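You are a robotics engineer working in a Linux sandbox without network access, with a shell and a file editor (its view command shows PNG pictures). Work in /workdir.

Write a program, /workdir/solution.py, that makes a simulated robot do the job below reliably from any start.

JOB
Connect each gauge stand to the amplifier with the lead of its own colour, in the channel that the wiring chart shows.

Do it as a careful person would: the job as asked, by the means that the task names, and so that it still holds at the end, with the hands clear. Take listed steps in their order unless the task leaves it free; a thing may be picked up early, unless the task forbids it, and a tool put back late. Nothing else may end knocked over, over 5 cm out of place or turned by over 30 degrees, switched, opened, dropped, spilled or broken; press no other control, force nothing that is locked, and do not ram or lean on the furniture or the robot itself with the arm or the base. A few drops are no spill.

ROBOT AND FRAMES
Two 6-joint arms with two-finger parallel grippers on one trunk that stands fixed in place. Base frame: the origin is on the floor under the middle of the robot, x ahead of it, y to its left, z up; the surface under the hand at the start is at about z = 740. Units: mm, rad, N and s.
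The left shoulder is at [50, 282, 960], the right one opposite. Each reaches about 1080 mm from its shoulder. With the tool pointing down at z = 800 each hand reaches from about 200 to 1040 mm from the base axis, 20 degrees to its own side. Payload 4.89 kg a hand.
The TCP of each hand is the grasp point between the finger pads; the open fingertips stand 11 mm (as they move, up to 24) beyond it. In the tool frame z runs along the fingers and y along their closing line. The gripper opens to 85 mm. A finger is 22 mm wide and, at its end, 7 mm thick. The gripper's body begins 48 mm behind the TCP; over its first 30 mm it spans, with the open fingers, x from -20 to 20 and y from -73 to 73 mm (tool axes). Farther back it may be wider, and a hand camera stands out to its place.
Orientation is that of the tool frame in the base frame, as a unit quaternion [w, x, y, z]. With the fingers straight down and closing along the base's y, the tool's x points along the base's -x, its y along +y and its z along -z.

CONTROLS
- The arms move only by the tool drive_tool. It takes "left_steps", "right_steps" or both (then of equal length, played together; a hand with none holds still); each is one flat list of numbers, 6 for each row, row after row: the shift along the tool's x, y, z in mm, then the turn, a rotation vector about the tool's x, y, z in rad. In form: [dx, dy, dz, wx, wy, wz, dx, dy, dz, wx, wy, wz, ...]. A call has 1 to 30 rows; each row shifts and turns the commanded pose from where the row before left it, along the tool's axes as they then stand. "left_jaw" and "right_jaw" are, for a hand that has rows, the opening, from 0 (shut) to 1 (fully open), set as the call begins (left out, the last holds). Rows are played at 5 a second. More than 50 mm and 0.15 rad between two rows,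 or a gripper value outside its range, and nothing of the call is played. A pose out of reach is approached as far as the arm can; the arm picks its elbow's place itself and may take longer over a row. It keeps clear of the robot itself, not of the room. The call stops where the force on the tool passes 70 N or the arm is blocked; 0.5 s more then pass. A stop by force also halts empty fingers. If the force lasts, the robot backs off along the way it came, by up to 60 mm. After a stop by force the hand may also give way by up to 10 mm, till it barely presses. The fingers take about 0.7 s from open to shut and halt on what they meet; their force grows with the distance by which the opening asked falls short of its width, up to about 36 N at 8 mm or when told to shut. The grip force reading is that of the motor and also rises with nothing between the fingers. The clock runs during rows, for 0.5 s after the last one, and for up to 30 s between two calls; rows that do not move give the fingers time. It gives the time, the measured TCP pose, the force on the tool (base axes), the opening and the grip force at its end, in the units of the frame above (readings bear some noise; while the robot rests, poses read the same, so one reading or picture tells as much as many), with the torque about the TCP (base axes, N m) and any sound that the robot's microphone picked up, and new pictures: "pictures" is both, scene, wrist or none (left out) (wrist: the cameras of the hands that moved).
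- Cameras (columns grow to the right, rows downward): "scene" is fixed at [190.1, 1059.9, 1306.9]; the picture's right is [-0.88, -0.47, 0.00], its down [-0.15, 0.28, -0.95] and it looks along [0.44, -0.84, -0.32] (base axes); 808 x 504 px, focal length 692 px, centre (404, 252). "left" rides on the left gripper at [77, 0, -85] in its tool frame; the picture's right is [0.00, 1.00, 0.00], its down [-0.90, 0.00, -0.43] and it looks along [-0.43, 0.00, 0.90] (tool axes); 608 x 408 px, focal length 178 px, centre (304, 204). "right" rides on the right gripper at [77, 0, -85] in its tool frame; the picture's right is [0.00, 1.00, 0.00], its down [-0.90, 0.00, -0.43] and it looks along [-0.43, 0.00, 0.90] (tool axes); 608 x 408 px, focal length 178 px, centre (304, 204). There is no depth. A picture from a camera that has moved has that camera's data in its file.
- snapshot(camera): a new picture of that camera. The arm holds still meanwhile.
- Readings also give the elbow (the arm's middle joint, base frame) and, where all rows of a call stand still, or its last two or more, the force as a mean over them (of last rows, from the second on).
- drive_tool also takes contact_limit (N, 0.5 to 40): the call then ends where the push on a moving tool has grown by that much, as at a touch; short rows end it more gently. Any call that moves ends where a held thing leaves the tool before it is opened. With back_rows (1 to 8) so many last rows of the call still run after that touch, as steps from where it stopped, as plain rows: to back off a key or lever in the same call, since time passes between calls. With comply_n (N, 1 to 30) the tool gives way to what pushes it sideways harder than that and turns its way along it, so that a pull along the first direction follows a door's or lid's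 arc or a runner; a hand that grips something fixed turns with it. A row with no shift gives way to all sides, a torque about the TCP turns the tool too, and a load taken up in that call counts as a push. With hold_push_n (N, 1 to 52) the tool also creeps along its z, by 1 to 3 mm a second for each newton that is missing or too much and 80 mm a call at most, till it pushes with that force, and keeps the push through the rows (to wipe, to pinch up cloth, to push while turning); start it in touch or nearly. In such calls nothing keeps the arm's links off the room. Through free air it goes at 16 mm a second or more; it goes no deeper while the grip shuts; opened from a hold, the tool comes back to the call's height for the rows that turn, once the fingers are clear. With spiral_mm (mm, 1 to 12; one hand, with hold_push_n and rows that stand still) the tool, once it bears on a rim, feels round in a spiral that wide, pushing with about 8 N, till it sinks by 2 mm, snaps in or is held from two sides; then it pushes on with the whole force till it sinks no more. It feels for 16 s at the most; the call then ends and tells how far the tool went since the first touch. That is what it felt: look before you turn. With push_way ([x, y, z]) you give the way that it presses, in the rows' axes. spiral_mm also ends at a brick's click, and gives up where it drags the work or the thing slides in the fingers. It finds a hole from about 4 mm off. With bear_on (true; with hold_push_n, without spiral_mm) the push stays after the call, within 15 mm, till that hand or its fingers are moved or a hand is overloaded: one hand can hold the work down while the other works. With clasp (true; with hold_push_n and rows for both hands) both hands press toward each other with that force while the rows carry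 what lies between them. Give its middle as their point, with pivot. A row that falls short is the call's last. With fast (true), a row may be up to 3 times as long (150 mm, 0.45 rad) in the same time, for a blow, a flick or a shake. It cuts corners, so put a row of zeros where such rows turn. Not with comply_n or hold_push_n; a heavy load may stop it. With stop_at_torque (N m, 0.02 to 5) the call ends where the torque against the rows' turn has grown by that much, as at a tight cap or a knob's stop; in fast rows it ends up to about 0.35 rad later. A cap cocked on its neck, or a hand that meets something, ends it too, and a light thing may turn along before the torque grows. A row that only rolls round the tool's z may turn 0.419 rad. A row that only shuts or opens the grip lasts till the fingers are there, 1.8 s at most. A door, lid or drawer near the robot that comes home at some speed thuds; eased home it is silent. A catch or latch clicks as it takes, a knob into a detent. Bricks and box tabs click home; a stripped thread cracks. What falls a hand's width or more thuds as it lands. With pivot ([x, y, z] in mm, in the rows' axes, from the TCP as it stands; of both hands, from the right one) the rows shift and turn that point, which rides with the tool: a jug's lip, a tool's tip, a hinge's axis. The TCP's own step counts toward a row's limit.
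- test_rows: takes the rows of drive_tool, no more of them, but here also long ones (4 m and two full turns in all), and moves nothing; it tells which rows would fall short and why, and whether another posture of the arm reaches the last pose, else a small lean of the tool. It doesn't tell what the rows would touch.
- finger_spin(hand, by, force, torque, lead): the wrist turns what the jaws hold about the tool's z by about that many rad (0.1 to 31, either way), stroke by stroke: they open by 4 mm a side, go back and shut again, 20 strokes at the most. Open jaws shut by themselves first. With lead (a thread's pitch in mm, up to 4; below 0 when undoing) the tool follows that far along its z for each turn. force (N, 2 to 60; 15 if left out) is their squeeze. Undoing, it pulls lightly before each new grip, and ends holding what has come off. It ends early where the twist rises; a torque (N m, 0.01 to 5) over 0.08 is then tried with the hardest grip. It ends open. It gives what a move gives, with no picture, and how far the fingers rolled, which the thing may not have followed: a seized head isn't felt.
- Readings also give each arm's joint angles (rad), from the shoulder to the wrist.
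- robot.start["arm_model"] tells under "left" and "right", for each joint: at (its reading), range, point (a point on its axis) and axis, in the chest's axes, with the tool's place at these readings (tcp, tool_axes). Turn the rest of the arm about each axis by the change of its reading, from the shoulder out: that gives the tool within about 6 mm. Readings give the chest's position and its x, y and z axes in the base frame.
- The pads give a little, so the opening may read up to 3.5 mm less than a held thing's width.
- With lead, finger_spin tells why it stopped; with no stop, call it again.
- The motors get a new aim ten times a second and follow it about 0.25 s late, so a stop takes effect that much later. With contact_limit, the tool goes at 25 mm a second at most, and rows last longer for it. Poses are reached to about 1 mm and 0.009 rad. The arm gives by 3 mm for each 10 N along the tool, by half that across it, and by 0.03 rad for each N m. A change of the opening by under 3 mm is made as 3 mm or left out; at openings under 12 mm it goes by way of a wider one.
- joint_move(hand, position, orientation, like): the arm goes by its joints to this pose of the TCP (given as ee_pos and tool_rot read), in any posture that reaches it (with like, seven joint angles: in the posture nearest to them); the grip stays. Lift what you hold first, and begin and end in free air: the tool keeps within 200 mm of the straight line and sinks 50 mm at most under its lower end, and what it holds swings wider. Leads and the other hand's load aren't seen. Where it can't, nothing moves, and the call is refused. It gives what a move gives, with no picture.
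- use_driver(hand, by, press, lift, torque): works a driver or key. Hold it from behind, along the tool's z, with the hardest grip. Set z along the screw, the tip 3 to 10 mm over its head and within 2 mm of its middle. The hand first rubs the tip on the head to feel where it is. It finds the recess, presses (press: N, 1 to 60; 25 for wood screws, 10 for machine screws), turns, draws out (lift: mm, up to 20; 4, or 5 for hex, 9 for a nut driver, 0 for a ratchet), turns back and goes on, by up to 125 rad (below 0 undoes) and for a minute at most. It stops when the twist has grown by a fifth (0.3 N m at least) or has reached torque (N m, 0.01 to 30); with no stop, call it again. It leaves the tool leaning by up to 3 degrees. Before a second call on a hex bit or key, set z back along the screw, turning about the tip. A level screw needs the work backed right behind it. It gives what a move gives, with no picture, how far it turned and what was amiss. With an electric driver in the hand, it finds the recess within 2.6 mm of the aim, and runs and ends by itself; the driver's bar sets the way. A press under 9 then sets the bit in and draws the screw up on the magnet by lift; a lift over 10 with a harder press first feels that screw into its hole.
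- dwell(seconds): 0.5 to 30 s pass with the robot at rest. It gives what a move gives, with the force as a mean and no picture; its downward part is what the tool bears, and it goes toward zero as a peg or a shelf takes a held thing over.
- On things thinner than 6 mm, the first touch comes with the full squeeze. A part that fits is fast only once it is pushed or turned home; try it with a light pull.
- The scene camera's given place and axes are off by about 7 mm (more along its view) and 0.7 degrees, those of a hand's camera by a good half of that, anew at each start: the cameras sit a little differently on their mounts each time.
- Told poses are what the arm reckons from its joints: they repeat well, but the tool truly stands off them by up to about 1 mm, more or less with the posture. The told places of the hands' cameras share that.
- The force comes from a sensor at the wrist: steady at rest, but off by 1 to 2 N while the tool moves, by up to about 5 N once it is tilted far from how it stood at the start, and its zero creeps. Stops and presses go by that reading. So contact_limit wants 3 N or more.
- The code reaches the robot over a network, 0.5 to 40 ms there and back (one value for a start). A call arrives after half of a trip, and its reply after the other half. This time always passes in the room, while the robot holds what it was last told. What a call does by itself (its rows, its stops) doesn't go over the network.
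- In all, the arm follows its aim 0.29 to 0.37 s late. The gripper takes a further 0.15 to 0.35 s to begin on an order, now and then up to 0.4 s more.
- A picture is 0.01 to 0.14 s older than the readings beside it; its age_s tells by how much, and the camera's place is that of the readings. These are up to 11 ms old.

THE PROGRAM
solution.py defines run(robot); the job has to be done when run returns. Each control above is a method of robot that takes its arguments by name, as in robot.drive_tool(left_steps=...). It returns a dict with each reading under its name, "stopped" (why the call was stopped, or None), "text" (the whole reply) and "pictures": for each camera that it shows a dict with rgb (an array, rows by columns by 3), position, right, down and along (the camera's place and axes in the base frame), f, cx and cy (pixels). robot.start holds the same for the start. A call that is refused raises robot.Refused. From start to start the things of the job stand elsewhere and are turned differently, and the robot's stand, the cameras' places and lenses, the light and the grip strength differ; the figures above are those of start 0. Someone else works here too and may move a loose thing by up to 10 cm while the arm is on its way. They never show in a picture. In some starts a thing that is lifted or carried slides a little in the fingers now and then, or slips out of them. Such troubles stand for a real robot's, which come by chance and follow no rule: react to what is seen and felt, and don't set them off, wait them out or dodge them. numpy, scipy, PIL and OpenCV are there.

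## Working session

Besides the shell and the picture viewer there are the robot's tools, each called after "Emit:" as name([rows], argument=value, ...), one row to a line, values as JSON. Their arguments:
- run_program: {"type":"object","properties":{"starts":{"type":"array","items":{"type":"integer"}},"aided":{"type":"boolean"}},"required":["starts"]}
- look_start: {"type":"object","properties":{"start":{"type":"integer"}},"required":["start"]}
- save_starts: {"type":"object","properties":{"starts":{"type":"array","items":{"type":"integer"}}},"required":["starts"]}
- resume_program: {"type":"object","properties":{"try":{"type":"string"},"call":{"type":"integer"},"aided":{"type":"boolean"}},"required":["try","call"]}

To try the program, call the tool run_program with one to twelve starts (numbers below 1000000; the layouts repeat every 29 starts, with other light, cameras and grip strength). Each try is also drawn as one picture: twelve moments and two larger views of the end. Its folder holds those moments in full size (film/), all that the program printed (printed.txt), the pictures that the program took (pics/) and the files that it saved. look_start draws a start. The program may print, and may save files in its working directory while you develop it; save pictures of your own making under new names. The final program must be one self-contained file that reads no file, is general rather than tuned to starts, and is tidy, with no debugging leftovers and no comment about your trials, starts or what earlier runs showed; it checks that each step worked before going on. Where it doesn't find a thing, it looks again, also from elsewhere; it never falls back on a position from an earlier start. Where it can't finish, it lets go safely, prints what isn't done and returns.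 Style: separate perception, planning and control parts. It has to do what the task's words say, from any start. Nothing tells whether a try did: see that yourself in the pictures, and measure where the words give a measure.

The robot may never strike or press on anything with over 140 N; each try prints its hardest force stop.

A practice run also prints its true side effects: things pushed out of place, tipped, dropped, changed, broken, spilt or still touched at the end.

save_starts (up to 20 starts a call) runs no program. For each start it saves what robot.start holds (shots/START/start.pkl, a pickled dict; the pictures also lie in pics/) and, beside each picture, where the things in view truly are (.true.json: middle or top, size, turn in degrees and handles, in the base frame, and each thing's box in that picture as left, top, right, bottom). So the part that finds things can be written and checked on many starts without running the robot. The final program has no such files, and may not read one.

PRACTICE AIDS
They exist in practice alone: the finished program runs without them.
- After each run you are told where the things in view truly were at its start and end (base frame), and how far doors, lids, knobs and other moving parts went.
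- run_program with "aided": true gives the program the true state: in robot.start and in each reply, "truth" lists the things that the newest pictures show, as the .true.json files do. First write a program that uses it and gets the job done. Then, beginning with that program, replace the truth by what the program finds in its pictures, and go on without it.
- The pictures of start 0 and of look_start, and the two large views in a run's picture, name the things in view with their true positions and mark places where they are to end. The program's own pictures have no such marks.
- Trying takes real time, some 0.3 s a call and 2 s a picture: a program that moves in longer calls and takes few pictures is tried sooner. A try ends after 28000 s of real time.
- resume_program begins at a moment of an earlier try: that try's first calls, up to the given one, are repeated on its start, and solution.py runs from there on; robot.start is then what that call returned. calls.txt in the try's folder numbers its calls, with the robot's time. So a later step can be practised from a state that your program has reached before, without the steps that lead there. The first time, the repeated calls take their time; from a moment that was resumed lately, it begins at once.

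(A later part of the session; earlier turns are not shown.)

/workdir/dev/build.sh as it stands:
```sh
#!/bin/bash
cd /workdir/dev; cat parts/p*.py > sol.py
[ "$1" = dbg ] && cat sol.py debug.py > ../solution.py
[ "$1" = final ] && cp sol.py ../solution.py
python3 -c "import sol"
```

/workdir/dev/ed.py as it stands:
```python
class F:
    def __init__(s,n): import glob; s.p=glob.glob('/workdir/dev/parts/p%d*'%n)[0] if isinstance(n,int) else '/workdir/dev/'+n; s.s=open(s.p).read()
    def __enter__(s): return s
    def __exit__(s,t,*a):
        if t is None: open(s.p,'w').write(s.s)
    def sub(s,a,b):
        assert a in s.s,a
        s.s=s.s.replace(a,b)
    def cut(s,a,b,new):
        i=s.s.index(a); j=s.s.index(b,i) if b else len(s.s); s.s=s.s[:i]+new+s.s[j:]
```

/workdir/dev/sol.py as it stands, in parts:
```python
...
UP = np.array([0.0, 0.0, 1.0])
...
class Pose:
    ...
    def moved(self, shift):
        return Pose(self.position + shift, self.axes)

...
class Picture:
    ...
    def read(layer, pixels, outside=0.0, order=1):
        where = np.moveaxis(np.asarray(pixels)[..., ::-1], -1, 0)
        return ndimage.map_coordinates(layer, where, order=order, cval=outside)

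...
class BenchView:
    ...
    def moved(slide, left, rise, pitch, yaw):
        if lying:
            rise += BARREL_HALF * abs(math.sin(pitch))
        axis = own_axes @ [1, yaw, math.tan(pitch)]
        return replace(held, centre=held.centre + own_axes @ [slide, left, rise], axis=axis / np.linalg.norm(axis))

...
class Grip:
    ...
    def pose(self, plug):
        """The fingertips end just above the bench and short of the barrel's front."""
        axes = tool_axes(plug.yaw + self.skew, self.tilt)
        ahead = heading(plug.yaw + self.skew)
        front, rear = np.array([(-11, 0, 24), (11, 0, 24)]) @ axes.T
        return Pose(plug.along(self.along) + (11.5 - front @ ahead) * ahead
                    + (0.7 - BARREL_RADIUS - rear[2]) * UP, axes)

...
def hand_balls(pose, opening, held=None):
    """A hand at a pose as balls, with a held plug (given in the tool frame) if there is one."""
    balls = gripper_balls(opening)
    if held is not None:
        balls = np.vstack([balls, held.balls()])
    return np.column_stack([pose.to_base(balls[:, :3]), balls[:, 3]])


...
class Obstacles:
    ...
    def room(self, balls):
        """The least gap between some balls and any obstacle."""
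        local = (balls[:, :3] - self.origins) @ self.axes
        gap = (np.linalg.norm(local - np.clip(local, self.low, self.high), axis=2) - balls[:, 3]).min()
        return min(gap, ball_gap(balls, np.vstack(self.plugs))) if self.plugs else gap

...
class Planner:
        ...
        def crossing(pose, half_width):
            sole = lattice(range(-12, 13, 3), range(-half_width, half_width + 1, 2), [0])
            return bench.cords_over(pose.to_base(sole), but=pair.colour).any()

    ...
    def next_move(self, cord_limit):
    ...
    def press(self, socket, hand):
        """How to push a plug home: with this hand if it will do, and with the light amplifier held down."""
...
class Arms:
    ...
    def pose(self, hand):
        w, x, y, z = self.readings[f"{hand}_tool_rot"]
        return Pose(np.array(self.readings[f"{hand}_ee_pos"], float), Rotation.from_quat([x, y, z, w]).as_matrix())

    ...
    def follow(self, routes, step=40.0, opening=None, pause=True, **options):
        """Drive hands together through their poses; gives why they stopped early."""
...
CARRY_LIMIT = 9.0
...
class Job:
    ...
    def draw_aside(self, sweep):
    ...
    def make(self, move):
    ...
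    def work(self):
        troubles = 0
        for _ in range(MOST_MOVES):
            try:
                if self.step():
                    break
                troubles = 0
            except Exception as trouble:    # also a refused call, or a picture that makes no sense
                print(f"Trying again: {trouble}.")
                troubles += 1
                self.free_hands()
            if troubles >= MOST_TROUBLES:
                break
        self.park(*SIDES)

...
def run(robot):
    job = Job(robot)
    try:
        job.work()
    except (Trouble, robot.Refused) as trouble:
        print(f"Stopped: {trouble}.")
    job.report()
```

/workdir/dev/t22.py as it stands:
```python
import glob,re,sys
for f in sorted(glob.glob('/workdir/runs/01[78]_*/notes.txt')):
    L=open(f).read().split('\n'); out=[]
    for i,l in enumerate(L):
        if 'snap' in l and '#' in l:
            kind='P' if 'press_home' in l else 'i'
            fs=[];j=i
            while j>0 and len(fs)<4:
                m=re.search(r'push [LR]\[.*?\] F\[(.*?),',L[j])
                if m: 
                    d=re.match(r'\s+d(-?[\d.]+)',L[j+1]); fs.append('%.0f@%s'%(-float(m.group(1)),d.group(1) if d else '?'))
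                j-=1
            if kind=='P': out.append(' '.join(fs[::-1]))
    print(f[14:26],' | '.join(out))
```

View /workdir/runs/024_start303/film.png

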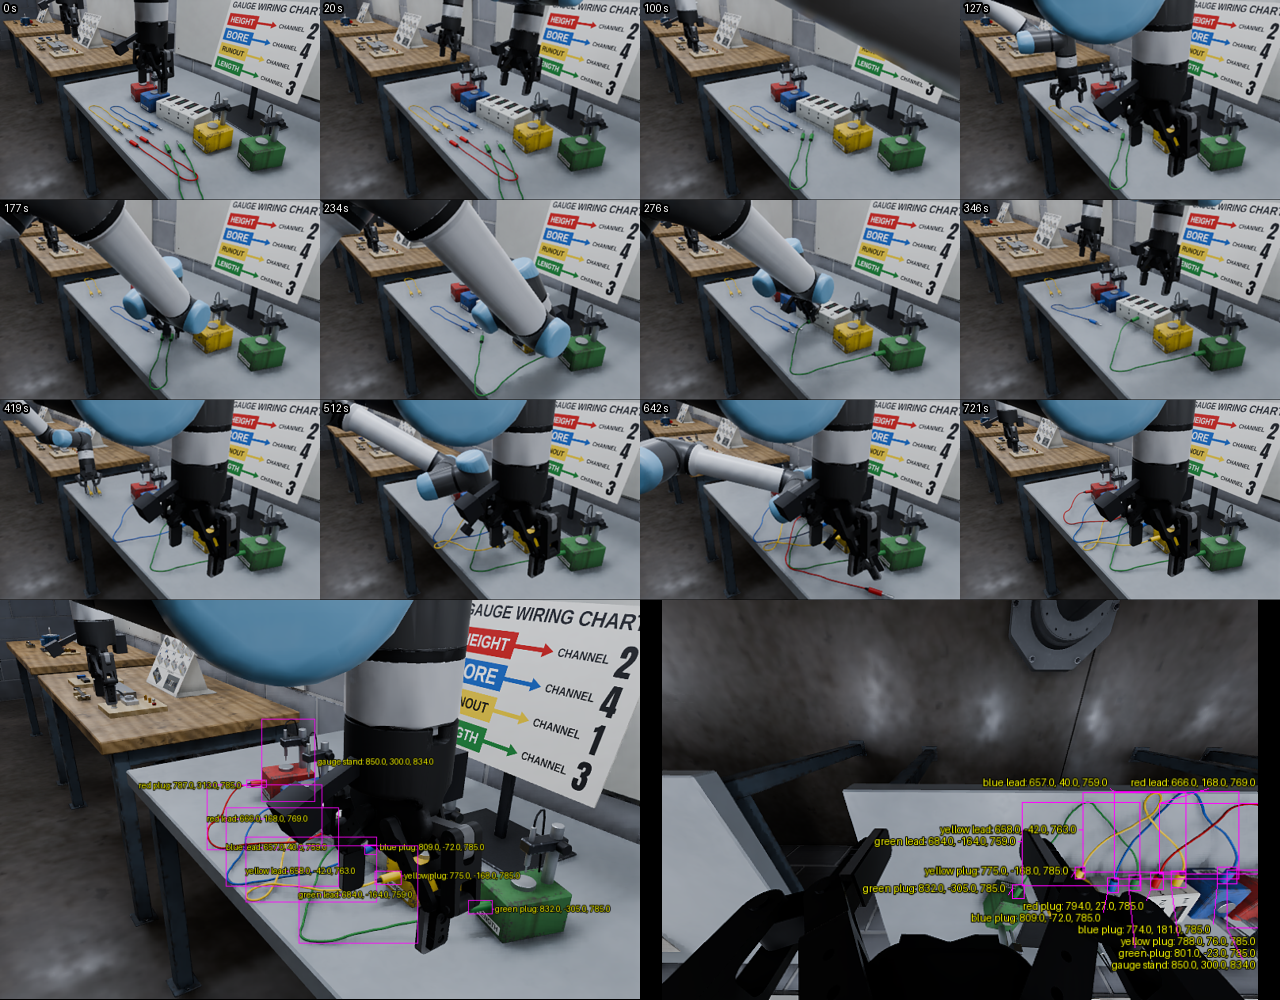

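```bash
cd /workdir/dev; python3 - <<'E'
import ast,re,collections
src=open('sol.py').read(); t=ast.parse(src)
names=collections.Counter(re.findall(r'[A-Za-z_]\w*',src))
for n in ast.walk(t):
    if isinstance(n,(ast.FunctionDef,ast.ClassDef)) and names[n.name]<2: print('def',n.name)
    if isinstance(n,ast.FunctionDef):
        body=collections.Counter(x.id for x in ast.walk(n) if isinstance(x,ast.Name) and isinstance(x.ctx,ast.Load))
        for a in n.args.args:
            if a.arg not in body and a.arg!='self': print('arg',n.name,a.arg)
        for x in ast.walk(n):
            if isinstance(x,ast.Name) and isinstance(x.ctx,ast.Store) and x.id not in body and x.id!='_': print('var',n.name,x.id)
        if not ast.get_docstring(n) and n.end_lineno-n.lineno>12: print('nodoc',n.name,n.end_lineno-n.lineno)
for n in t.body:
    if isinstance(n,ast.Assign):
        for x in ast.walk(n):
            if isinstance(x,ast.Name) and isinstance(x.ctx,ast.Store) and names[x.id]<2: print('const',x.id)
print([ (i+1,len(l)) for i,l in enumerate(src.split('\n')) if len(l)>120])
E
python3 -m pyflakes sol.py 2>&1 | head; grep -n "#" sol.py | grep -v -- "-----" | cut -c1-150
```

```text
nodoc next_move 14
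nodoc draw_aside 24
nodoc make 22
nodoc work 13
[(1361, 121), (1370, 127), (1773, 122)]
python3.13: No module named pyflakes
19:# Dimensions and geometry
30:CHANNEL_OFFSETS = (75.0, 25.0, -25.0, -75.0)    # channels 1 to 4, to the left
33:PIN_RADIUS, PIN_TIP = 3.0, 45.5                 # along a plug, from its barrel's middle
37:CAMERA_PLACE = np.array([77.0, 0.0, -85.0])     # tool frame
38:ACROSS = np.array([0.0, 1.0, 0.0])              # tool frame: the fingers' closing line
163:    rough: bool = False     # placed without a sight of a socket
228:# Perception: pictures
339:# Perception: stands, amplifier and sockets
528:    # Each edge: points on it and the way across it toward the paint.
556:# Perception: the wiring chart
559:# The chart's layout, with the rows 100 apart and each colour bar starting at 0.
658:# Perception: plugs and cords
905:# Planning: reach, room, grips and the next move
910:LONGEST_SPAN = 400.0        # between the two plugs of a lead, with the cord still slack
912:LINE_UP_GAP = 25.0          # between a pin and its socket, where the hand takes its last look
913:HOVER = 55.0                # above a grip, where the hand takes its close look
917:LEAD_LENGTH = 260.0         # of a folded lead, from its barrels to its bend
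918:HANGING_LENGTH = 555.0      # of a lead that hangs from a plug, down to the tip of its other pin
919:ASTRIDE_OPENING = 9.0       # wider than a boot, narrower than a barrel
1086:    plug: Plug      # midway between the lead's two
1104:    wanted: dict = field(default_factory=dict)      # socket to lead colour
1106:    home: set = field(default_factory=set)          # those of the filled whose plugs are fast
1174:        self.failures = []      # moves that came to nothing
1175:        self.relayed = None     # the last move that only brought a plug to a better spot
1176:        self.cleared = []       # the colours of the leads that were put aside, once for each time
1177:        self.at_work = None     # the hand that is already over the plug
1178:        self.cord_limit = 0     # how many points under the fingertips may have cord on them
1184:        cord_limit = self.cord_limit + 50 * self.scene.overhung(plug)   # a cord in the air gives way
1260:            # The cord may swing the plug part of the way back once it is let go.
1463:# Control: the arms
1468:ARM_STIFFNESS = 3.0     # N for each mm
1469:BLOCKED_FORCE = 12.0    # more than the force reading is ever off
1485:        self.snapped = False    # a plug was heard to go home
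1486:        self.popped = False     # a plug was heard to come out
1599:# The job
1602:# Views are given for the left hand, and mirrored for the right one.
1603:# First looks: TCP x, y, z, yaw and tilt (degrees).
1605:# Socket looks: the spot looked at (left of the amplifier), yaw, distance, elevation, tilt.
1607:# Chart and bench looks: TCP ahead of the front faces, left of the amplifier, z, yaw, tilt.
1616:MOUTH_DEPTH = 6.5       # from here on a pin is past the socket's rim
1617:SEATED_DEPTH = 13.0     # from here on a socket holds its plug
1618:POKE_RISES = (0.4, 2.2, -1.5, 4.0, 5.8, 0.8)    # a held pin's height is less sure than its side
1620:MOST_TROUBLES = 6       # in a row
1658:        self.moved = set()      # the boxes that have been seen to move since the last survey
1660:        self.carrier = None     # the hand that holds a plug
1662:    # Looking
1726:        # A plug that has snapped home does not leave without a sound.
1753:    # Drawing a lead aside
1781:    # Handling a plug
2019:    # The whole
2070:            except Exception as trouble:    # also a refused call, or a picture that makes no sense
```

```bash
cd /workdir/runs; for r in 015 016 017 018 022 024; do echo "-- $r"; grep -H -E "Trying|Not done|Stopped" ${r}_*/printed.txt | sed -e 's/\/printed.txt//' -e 's/Trying again: //' -e 's/^0.._start//' | cut -c1-90 | uniq -c | awk '{$1=$1};1' | tr '\n' ';' ; echo; done
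```

```text
-- 015
1 10:the red lead caught on something.;1 12:the red lead caught on something.;1 13:the red lead caught on something.;1 13:the fingers shut to 3.1 mm, not on the plug alone.;1 13:the green plug has slid in the fingers.;1 13:the amplifier box has been moved.;1 13:the fingers shut to 3.6 mm, not on the plug alone.;1 13:Not done: the red lead is not in channel 2.;1 13:Not done: the yellow lead is not in the yellow stand.;1 13:Not done: the yellow lead is not in channel 1.;1 13:Not done: the green lead is not in the green stand.;1 13:Not done: the green lead is not in channel 3.;1 14:the red lead caught on something.;1 14:the blue box has been moved.;2 14:no hand reaches the red plug.;1 14:Not done: the red lead is not in the red stand.;1 14:Not done: the yellow lead is not in the yellow stand.;1 14:Not done: the yellow lead is not in channel 1.;1 14:Not done: the green lead is not in the green stand.;1 14:Not done: the green lead is not in channel 3.;3 15:the way was blocked (stopped in row 5 (left hand): the arm was blocked (hand on the oth;1 15:the red plug sits askew in the fingers.;4 15:no plug that can be taken was found.;1 15:Not done: the green lead is not in channel 3.;3 20:the green plug did not snap home.;2 20:something lies under the fingers.;1 20:the red lead caught on something.;1 20:the amplifier box has been moved.;1 20:the way was blocked (stopped in row 7 (left hand): the force on the tool passed its lim;1 20:not found: yellow.;1 20:Not done: the red lead is not in the red stand.;1 20:Not done: the green lead is not in the green stand.;1 26:the red lead caught on something.;5 26:the green plug did not snap home.;2 26:the yellow plug is not where it was.;1 26:Not done: the yellow lead is not in the yellow stand.;1 26:Not done: the green lead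 is not in channel 3.;2 3:the yellow lead caught on something.;5 3:the yellow plug is not where it was.;1 3:Not done: the yellow lead is not in the yellow stand.;1 9:the yellow plug is not where it was.;1 9:the fingers shut to 3.1 mm, not on the plug alone.;2 9:the yellow plug is not where it was.;1 9:Not done: the red lead is not in the red stand.;1 9:Not done: the red lead is not in channel 2.;1 9:Not done: the yellow lead is not in the yellow stand.;
-- 016
1 1:Stopped: test end.;1 1:Not done: the red lead is not in the red stand.;1 1:Not done: the red lead is not in channel 2.;1 1:Not done: the yellow lead is not in the yellow stand.;1 1:Not done: the yellow lead is not in channel 1.;1 1:Not done: the green lead is not in the green stand.;1 1:Not done: the green lead is not in channel 3.;1 1:Not done: the blue lead is not in the blue stand.;1 1:Not done: the blue lead is not in channel 4.;1 13:Stopped: test end.;1 13:Not done: the red lead is not in the red stand.;1 13:Not done: the red lead is not in channel 2.;1 13:Not done: the yellow lead is not in the yellow stand.;1 13:Not done: the yellow lead is not in channel 1.;1 13:Not done: the green lead is not in the green stand.;1 13:Not done: the green lead is not in channel 3.;1 13:Not done: the blue lead is not in the blue stand.;1 13:Not done: the blue lead is not in channel 4.;1 20:Stopped: test end.;1 20:Not done: the red lead is not in the red stand.;1 20:Not done: the red lead is not in channel 2.;1 20:Not done: the yellow lead is not in the yellow stand.;1 20:Not done: the yellow lead is not in channel 1.;1 20:Not done: the green lead is not in the green stand.;1 20:Not done: the green lead is not in channel 3.;1 20:Not done: the blue lead is not in the blue stand.;1 20:Not done: the blue lead is not in channel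 4.;1 26:Stopped: test end.;1 26:Not done: the red lead is not in the red stand.;1 26:Not done: the red lead is not in channel 2.;1 26:Not done: the yellow lead is not in the yellow stand.;1 26:Not done: the yellow lead is not in channel 1.;1 26:Not done: the green lead is not in the green stand.;1 26:Not done: the green lead is not in channel 3.;1 26:Not done: the blue lead is not in the blue stand.;1 26:Not done: the blue lead is not in channel 4.;1 8:Stopped: test end.;1 8:Not done: the red lead is not in the red stand.;1 8:Not done: the red lead is not in channel 2.;1 8:Not done: the yellow lead is not in the yellow stand.;1 8:Not done: the yellow lead is not in channel 1.;1 8:Not done: the green lead is not in the green stand.;1 8:Not done: the green lead is not in channel 3.;1 8:Not done: the blue lead is not in the blue stand.;1 8:Not done: the blue lead is not in channel 4.;1 9:Stopped: test end.;1 9:Not done: the red lead is not in the red stand.;1 9:Not done: the red lead is not in channel 2.;1 9:Not done: the yellow lead is not in the yellow stand.;1 9:Not done: the yellow lead is not in channel 1.;1 9:Not done: the green lead is not in the green stand.;1 9:Not done: the green lead is not in channel 3.;1 9:Not done: the blue lead is not in the blue stand.;1 9:Not done: the blue lead is not in channel 4.;
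-- 017
1 131:the green plug did not snap home.;1 131:the red plug did not snap home.;1 142:the green pin jams in its socket.;2 142:the green lead caught on something.;1 142:something lies under the fingers.;3 142:the yellow plug did not snap home.;4 142:no plug that can be taken was found.;1 142:Not done: the yellow lead is not in the yellow stand.;
-- 018
1 131:the yellow plug sits askew in the fingers.;1 149:a hand did not reach its place.;1 149:moved: blue.;2 149:the red plug did not snap home.;1 149:no room to take the yellow plug.;1 149:the yellow plug is not where it was.;1 149:Not done: the red lead is not in the red stand.;1 149:Not done: the red lead is not in channel 2.;1 149:Not done: the yellow lead is not in channel 1.;1 149:Not done: the green lead is not in channel 3.;1 149:Not done: the blue lead is not in channel 4.;
-- 022
3 178:the red plug is not where it was.;1 180:the red plug sits askew in the fingers.;3 197:the yellow plug did not snap home.;6 197:no plug that can be taken was found.;1 197:Not done: the yellow lead is not in the yellow stand.;
-- 024
1 292:the red lead caught on something.;1 303:something lies under the fingers.;
```

```bash
cd /workdir/dev; python3 s.py '017_start142' -t | cut -c1-330; python3 s.py '017_start131' | grep '\[#' | cut -c1-300
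```

```text
== 017_start142
#21 p13 hoist R r(624,-129,102) => r1 R t20 s0 a0 o29 RELAYr(647,-557,90)
#37 p16 sweep L y(617,4,-93)
#49 p19 g(763,-253,72)->g1 R t28 s-34 a-6 => g1 R t35 s-25 a-6 o40 held(3,-3°) F21/d11.1 [#66 green pin jams in its socket]
#75 p24 g(702,-187,81)->g1 R SNAP F12/d28.6
#100 p29 g(740,-403,1)->a3 R [#109 green lead caught on something] [#110 green lead caught on something]
#118 p33 g(742,-410,1)->a3 R t28 [#127 green lead caught on something] [#128 green lead caught on something]
#136 p37 g(746,-424,11)->a3 R a-6 [#144 something lies under fingers]
#151 p40 g(750,-431,13)->a3 R => a3 R t20 s0 a-6 o29 held(-5,0°) SNAP F11/d28.4
#177 p45 b(736,55,-83)->b1 L F19/d20.7 press F8/d19.0 SNAP F37/d19.1
#218 p50 b(694,53,-77)->a4 L F16/d20.6 pressB F8/d18.2 SNAP F20/d28.0
#272 p55 y(643,381,-106)->a1 L a33 RELAYy(652,300,-106) => a1 L t20 s0 a0 o29 SNAP F9/d28.0
#302 p61 y(755,276,44)->y1 R F18/d19.3 press F10/d17.6 F34/d33.7 [#348 yellow plug did not snap home]
 press F1/d33.2 F0/d33.2 [#390 yellow plug did not snap home]
 st{a4:3} press F2/d33.2 F0/d33.1 [#430 yellow plug did not snap home]
 st{a1:4}
#449 p100 r(645,-560,89)->a2 R F19/d20.3 pressB F6/d19.1 SNAP F11/d27.7 st{a1:4}
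#505 p105 r(728,-490,-70)->r1 R SNAP F18/d26.5 st{a1:4,r1:3}
#534 p110 lim25 None st{a1:4}
#539 p112 lim25 None st{a1:4,a4:-4,y1:-4}
#542 p114 lim25 None [#542 no plug that can be taken was found] st{a1:4,a4:-3,r1:3}
#545 p116 lim25 None st{a1:3,a4:-3,y1:-3}
#550 p118 lim25 None st{a1:3,a4:-4,y1:-4}
#554 p120 lim25 None [#554 no plug that can be taken was found] st{a1:6,r1:3}
#557 p122 lim25 None st{a1:4,a4:-3,r1:4}
#562 p124 lim25 None st{a1:4,a4:-3}
#565 p126 lim25 None [#565 no plug that can be taken was found] st{a1:3,a4:-3,r1:3,y1:-4}
#568 p128 lim25 None st{a1:4,a4:-4,y1:-4}
#573 p130 lim25 None st{a1:4,a4:-4,r1:3,y1:-4}
#577 p132 lim25 None [#577 no plug that can be taken was found]
#82 p24 g(682,-182,100)->a3 R F19/d19.0 pressB F7/d18.1 F53/d22.8 [#129 green plug did not snap home]
#357 p65 r(647,-512,100)->a2 R off[1.1, 1.5] F19/d23.6 pressB F9/d24.7 F33/d33.3 [#416 red plug did not snap home]
```

```bash
cd /workdir/dev; awk '/#325 /,/#349 /' /workdir/runs/017_start142/notes.txt | grep -v '^      d' | cut -c4-120; grep -E "^survey" /workdir/runs/017_start142/notes.txt | cut -c1-200; python3 t22.py 2>&1 | tail -12 | cut -c1-600
```

```text
#325 t742.4 rt1568 press_home/park/go L[500.6, 450.5, 999.7] F[0.5, -0.3, -0.7] w84.7 e0.8/0.003  
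#326 t743.7 rt1569 press_home/go R[711.8, -289.5, 858.0] F[0.5, 0.1, -1.4] w26.3 e1.1/0.003  
#327 t747.0 rt1572 press_home R[712.0, -289.6, 803.4] F[0.2, 0.1, -1.6] w26.3 e1.3/0.003  
#328 t748.1 rt1573 press_home R[712.9, -289.1, 802.7] F[-0.1, 0.3, -1.6] w26.3 e1.2/0.003  
#329 t749.5 rt1577 press_home R[712.9, -289.1, 802.7] F[-0.5, 0.5, -1.6] w8.9 e1.2/0.003  
#330 t750.8 rt1581 press_home/push R[715.0, -289.0, 802.8] F[-0.3, 0.5, -1.6] w8.9 e1.6/0.003  
#331 t752.1 rt1585 press_home/push R[718.3, -289.3, 802.8] F[-0.2, 0.2, -1.0] w8.9 e1.6/0.003  
#332 t753.5 rt1589 press_home/push R[721.6, -289.0, 802.7] F[-0.1, 0.3, -1.7] w8.9 e1.3/0.003  
#333 t754.8 rt1591 press_home/push R[723.3, -288.8, 802.7] F[-4.5, 0.3, -1.0] w8.9 e2.3/0.008  
#334 t755.9 rt1592 press_home/push R[723.6, -288.5, 802.8] F[-10.1, -0.7, 0.3] w8.9 e3.5/0.012  
#335 t757.1 rt1594 press_home/push R[723.2, -288.6, 802.7] F[-1.9, -0.2, -1.6] w8.9 e1.3/0.004  
#336 t758.6 rt1597 press_home R[722.8, -288.9, 803.1] F[-1.7, -0.4, -0.8] w6.3 e1.8/0.003  
#337 t760.1 rt1602 press_home/push R[723.9, -288.5, 803.4] F[-20.7, -1.1, 1.9] w6.3 e7.0/0.012  
#338 t761.6 rt1608 press_home/push R[729.5, -288.3, 805.0] F[-26.6, -0.4, 7.2] w5.2 e8.8/0.020  
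#339 t763.0 rt1614 press_home/push R[731.7, -288.1, 805.7] F[-30.1, -1.4, 8.7] w4.8 e9.8/0.024  
#340 t764.1 rt1620 press_home/push R[731.9, -288.2, 805.8] F[-33.2, -0.9, 10.4] w4.8 e11.1/0.024  
#341 t765.2 rt1625 press_home/push R[734.8, -287.7, 806.3] F[-29.6, -1.1, 10.5] w4.1 e10.1/0.020  
#342 t766.4 rt1630 press_home/push R[734.9, -287.7, 806.4] F[-32.8, -1.0, 10.4] w4.1 e11.4/0.024  
#343 t767.5 rt1636 press_home/push R[737.2, -287.7, 806.6] F[-30.3, 0.0, 10.9] w3.7 e10.8/0.020  
#344 t768.6 rt1641 press_home/push R[737.3, -287.7, 806.7] F[-33.8, -1.0, 11.7] w4.1 e12.1/0.022  
#345 t769.8 rt1646 press_home/push R[739.6, -287.7, 807.0] F[-34.4, -1.1, 11.1] w3.7 e11.5/0.022  
#346 t770.9 rt1651 press_home/push R[738.8, -287.7, 806.5] F[-1.1, 0.9, 5.6] w4.1 e5.0/0.007  
#347 t772.9 rt1656 press_home/release R[738.8, -287.7, 806.5] F[0.2, 0.2, -1.2] w25.9 e5.0/0.007  
#348 t774.6 rt1658 press_home/release R[738.4, -288.2, 858.1] F[0.1, 0.2, -2.1] w25.9 e1.6/0.003  
UBLE the yellow plug did not snap home
#349 t779.5 rt1661 free_hands R[737.9, -288.2, 955.7] F[0.4, 0.6, -2.0] w25.9 e1.1/0.003  
survey [5.0s] {'a': [813.6, -103.5, 1.7], 'r': [820.6, 205.7, 16.6], 'y': [787.1, -287.1, 1.5], 'g': [795.9, -405.4, -5.8], 'b': [805.2, 91.4, -15.4]}
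survey [3.8s] {'a': [814.1, -103.5, 2.2], 'r': [821.0, 206.0, 16.3], 'y': [787.1, -287.2, 1.5], 'g': [795.8, -405.5, -5.8], 'b': [805.2, 91.4, -15.4]}
survey [3.9s] {'a': [814.4, -103.4, 3.2], 'r': [821.0, 206.0, 16.4], 'y': [787.1, -287.2, 1.5], 'g': [795.8, -405.5, -5.8], 'b': [805.2, 91.4, -15.4]}
survey [3.8s] {'a': [812.8, -103.5, -0.4], 'r': [821.1, 206.0, 16.3], 'y': [787.1, -287.2, 1.5], 'g': [795.8, -405.5, -5.8], 'b': [805.2, 91.4, -15.4]}
018_start119 10@25.3 10@27.1 10@27.7 11@29.2 | 22@19.6 14@25.4 14@27.8 14@28.7
018_start125 19@19.7 14@25.6 13@27.1 14@28.8 | 14@23.3 14@26.7 14@28.0 14@29.8 | 30@19.5 18@27.4 19@27.8 18@30.1 | 19@18.9 15@24.3 15@27.0 15@28.5 | 23@20.0 12@26.6 12@28.0 12@29.8
018_start126 21@19.8 32@20.3 18@27.8 19@29.1 | 2@? 5@28.4 11@28.4 12@29.6 | 16@21.1 15@24.7 18@26.9 16@28.1
018_start131 20@19.1 18@23.5 17@26.7 17@28.4 | 19@19.2 14@23.9 15@27.1 14@28.5 | 13@21.5 14@25.2 14@26.8 13@28.8 | 20@19.7 16@24.2 17@26.2 16@29.0
018_start142 12@27.9 12@28.6 12@30.1 12@31.7 | 29@18.8 16@27.0 17@27.9 18@29.5 | 20@19.6 17@24.4 16@27.5 16@28.8 | 29@18.9 16@24.5 18@27.0 16@28.7
018_start145 13@17.9 24@18.4 15@24.3 15@26.9 | 18@23.9 20@25.7 17@28.2 17@29.5 | 15@21.4 14@25.1 14@27.4 14@28.4
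018_start147 17@24.1 17@26.7 17@27.9 17@29.4 | 20@23.6 19@26.8 17@28.5 17@30.1 | 22@19.9 31@20.1 15@28.3 18@30.1 | 23@19.3 20@23.8 19@26.6 17@28.9 | 14@22.0 17@25.2 14@27.0 14@29.0
018_start149 12@24.1 15@24.8 15@26.8 16@28.3 | 20@18.7 18@22.9 16@26.9 17@28.6 | 24@24.8 21@27.3 22@28.6 19@31.7 | 17@20.6 16@24.0 15@27.1 16@28.8
018_start152 20@19.6 18@24.0 17@26.9 17@28.5 | 12@23.2 11@26.9 12@28.0 12@30.0 | 13@25.6 14@27.0 14@28.2 16@30.1 | 31@19.3 16@25.4 15@27.1 14@29.1
018_start156 16@23.8 13@27.5 17@27.6 15@30.0 | 14@19.4 13@22.7 16@25.0 13@28.4 | 16@24.3 19@26.1 17@28.1 20@29.0 | 18@19.8 17@24.4 15@27.2 16@28.6 | 14@26.4 14@27.3 17@28.6 16@29.8
018_start162 16@25.5 16@26.2 16@28.0 16@29.4 | 22@19.2 17@24.0 18@26.8 18@28.3 | 16@24.1 17@26.2 18@27.1 16@29.3 | 22@19.1 16@24.6 17@26.4 17@28.4
018_start164 2@? 5@28.0 10@28.0 12@29.4 | 21@19.7 17@23.9 18@27.2 18@29.1 | 21@26.9 19@28.9 17@31.3 18@32.5 | 11@19.9 10@23.0 11@26.8 11@28.8 | 18@23.9 17@26.7 16@27.8 15@30.0 | 7@28.9 13@29.0 13@29.6 12@31.6 | 22@19.4 13@26.3 13@27.6 13@28.8
```

```bash
cd /workdir/dev; python3 s.py '0[12][7824]_*' | python3 -c "
import sys,re,numpy as np
S={'stand':[], 'amp':[]}; run=''
for l in sys.stdin:
    if l.startswith('=='): run=l[3:].strip(); continue
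    if run[:3] not in ('017','018','022','024'): continue
    m=re.search(r'->(\w)\d',l); p=re.search(r'press(B?) F\d+/d\S+( SNAP)? F(\d+)/d(\S+)',l)
    if m and p: S['amp' if m[1]=='a' else 'stand'].append((int(p[3]),bool(p[2]),p[4],run[4:],p[1]))
for k,v in S.items():
    print(k,len(v),np.percentile([x[0] for x in v],[10,50,75,90,95]), sorted(v)[-9:])
"
```

```text
stand 78 [13.7  21.   24.   34.   37.15] [(34, False, '33.7', 'start142', ''), (34, True, '26.2', 'start136', ''), (34, True, '30.5', 'start129', ''), (36, True, '27.6', 'start121', ''), (37, True, '19.1', 'start142', ''), (38, True, '27.8', 'start124', ''), (38, True, '29.4', 'start124', ''), (39, True, '27.9', 'start126', ''), (41, True, '28.6', 'start125', '')]
amp 117 [13.  20.  23.  31.4 37.4] [(35, True, '26.8', 'start129', 'B'), (36, True, '19.6', 'start128', 'B'), (37, True, '20.0', 'start125', 'B'), (39, True, '18.5', 'start126', 'B'), (40, True, '28.9', 'start119', 'B'), (41, False, '33.4', 'start149', 'B'), (48, True, '31.3', 'start121', 'B'), (51, True, '25.4', 'start129', 'B'), (53, False, '22.8', 'start131', 'B')]
```

```bash
cd /workdir/dev; cat > t29.py <<'E'
import sys,re,numpy as np,collections
S=collections.defaultdict(list); run=''
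for l in sys.stdin:
    if l.startswith('=='): run=l[3:].strip(); continue
    m=re.search(r'->(\w)\d',l); p=re.search(r'press(B?) F\d+/d\S+( SNAP)? F(\d+)/d(\S+)',l)
    if m and p: S[run[:3],'amp' if m[1]=='a' else 'stand'].append((int(p[3]),bool(p[2]),p[4],run[9:]))
for k,v in sorted(S.items()):
    print(k,len(v),np.percentile([x[0] for x in v],[50,90]), sorted(v)[-3:])
E
python3 s.py '0[12][7824]_*' | python3 t29.py | tail -8
```

```text
('017', 'amp') 32 [22.5 39.9] [(48, True, '31.3', '121'), (51, True, '25.4', '129'), (53, False, '22.8', '131')]
('017', 'stand') 16 [34.  38.5] [(38, True, '29.4', '124'), (39, True, '27.9', '126'), (41, True, '28.6', '125')]
('018', 'amp') 32 [20.  29.9] [(31, True, '29.1', '152'), (31, True, '29.3', '162'), (41, False, '33.4', '149')]
('018', 'stand') 19 [20.  29.4] [(29, True, '28.7', '142'), (31, True, '30.1', '147'), (32, True, '29.1', '126')]
('022', 'amp') 29 [19.  27.4] [(29, True, '28.1', '201'), (29, True, '28.9', '202'), (31, True, '29.5', '180')]
('022', 'stand') 23 [20.  25.2] [(26, True, '28.2', '180'), (29, True, '30.0', '201'), (30, True, '29.4', '192')]
('024', 'amp') 24 [20.  25.1] [(26, True, '28.7', '292'), (30, True, '29.3', '304'), (32, True, '28.9', '302')]
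('024', 'stand') 20 [20.5 24.1] [(24, True, '30.4', '303'), (25, True, '28.7', '293'), (32, True, '30.2', '302')]
```

```bash
cd /workdir/dev; cat > e11.py <<'E'
from ed import F
with F(5) as f:
    f.sub('''            if min(fixed.room(hand_balls(pose, 0)) for pose in fine) > 5 and not any(crossing(pose, 8) for pose in fine):
''','''            if all(fixed.room(hand_balls(pose, 0)) > 5 and not crossing(pose, 8) for pose in fine):
''')
    f.sub('''        track = np.array([(175, 265), (175, 75), (145, 30), (105, 30), (75, 75), (75, 245)]) * [1, -side] + [front, ends[side]]
''','''        track = np.array(HOIST_TRACK) * [1, -side] + [front, ends[side]]
''')
    f.sub('''BRACE_RISE = 60.0
''','''BRACE_RISE = 60.0
# The loop in which a hoisted lead is laid out: from the bench's front edge, and from its end.
HOIST_TRACK = ((175, 265), (175, 75), (145, 30), (105, 30), (75, 75), (75, 245))
''')
    f.sub('''    def next_move(self, cord_limit):
''','''    def next_move(self, cord_limit):
        """The cheapest move among the most urgent ones, or None."""
''')
with F(7) as f:
    f.sub('''    def draw_aside(self, sweep):
''','''    def draw_aside(self, sweep):
        """Set shut fingers down in a folded lead's loop and draw it along the bench, out of the others' way."""
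''')
    f.sub('''            if not arms.follow({hand: [pose.moved(rise * UP) for pose in ahead]}, contact_limit=CARRY_LIMIT, pause=False):
''','''            path = [pose.moved(rise * UP) for pose in ahead]
            if not arms.follow({hand: path}, contact_limit=CARRY_LIMIT, pause=False):
''')
    f.sub('''    def make(self, move):
''','''    def make(self, move):
        """Take the move's plug to its spot, or into its socket and home."""
''')
    f.sub('''    def work(self):
''','''    def work(self):
        """Go on step by step; after a failed one, free the hands and look anew."""
''')
E
python3 e11.py; ./build.sh dbg
```

```text
(no output)
```

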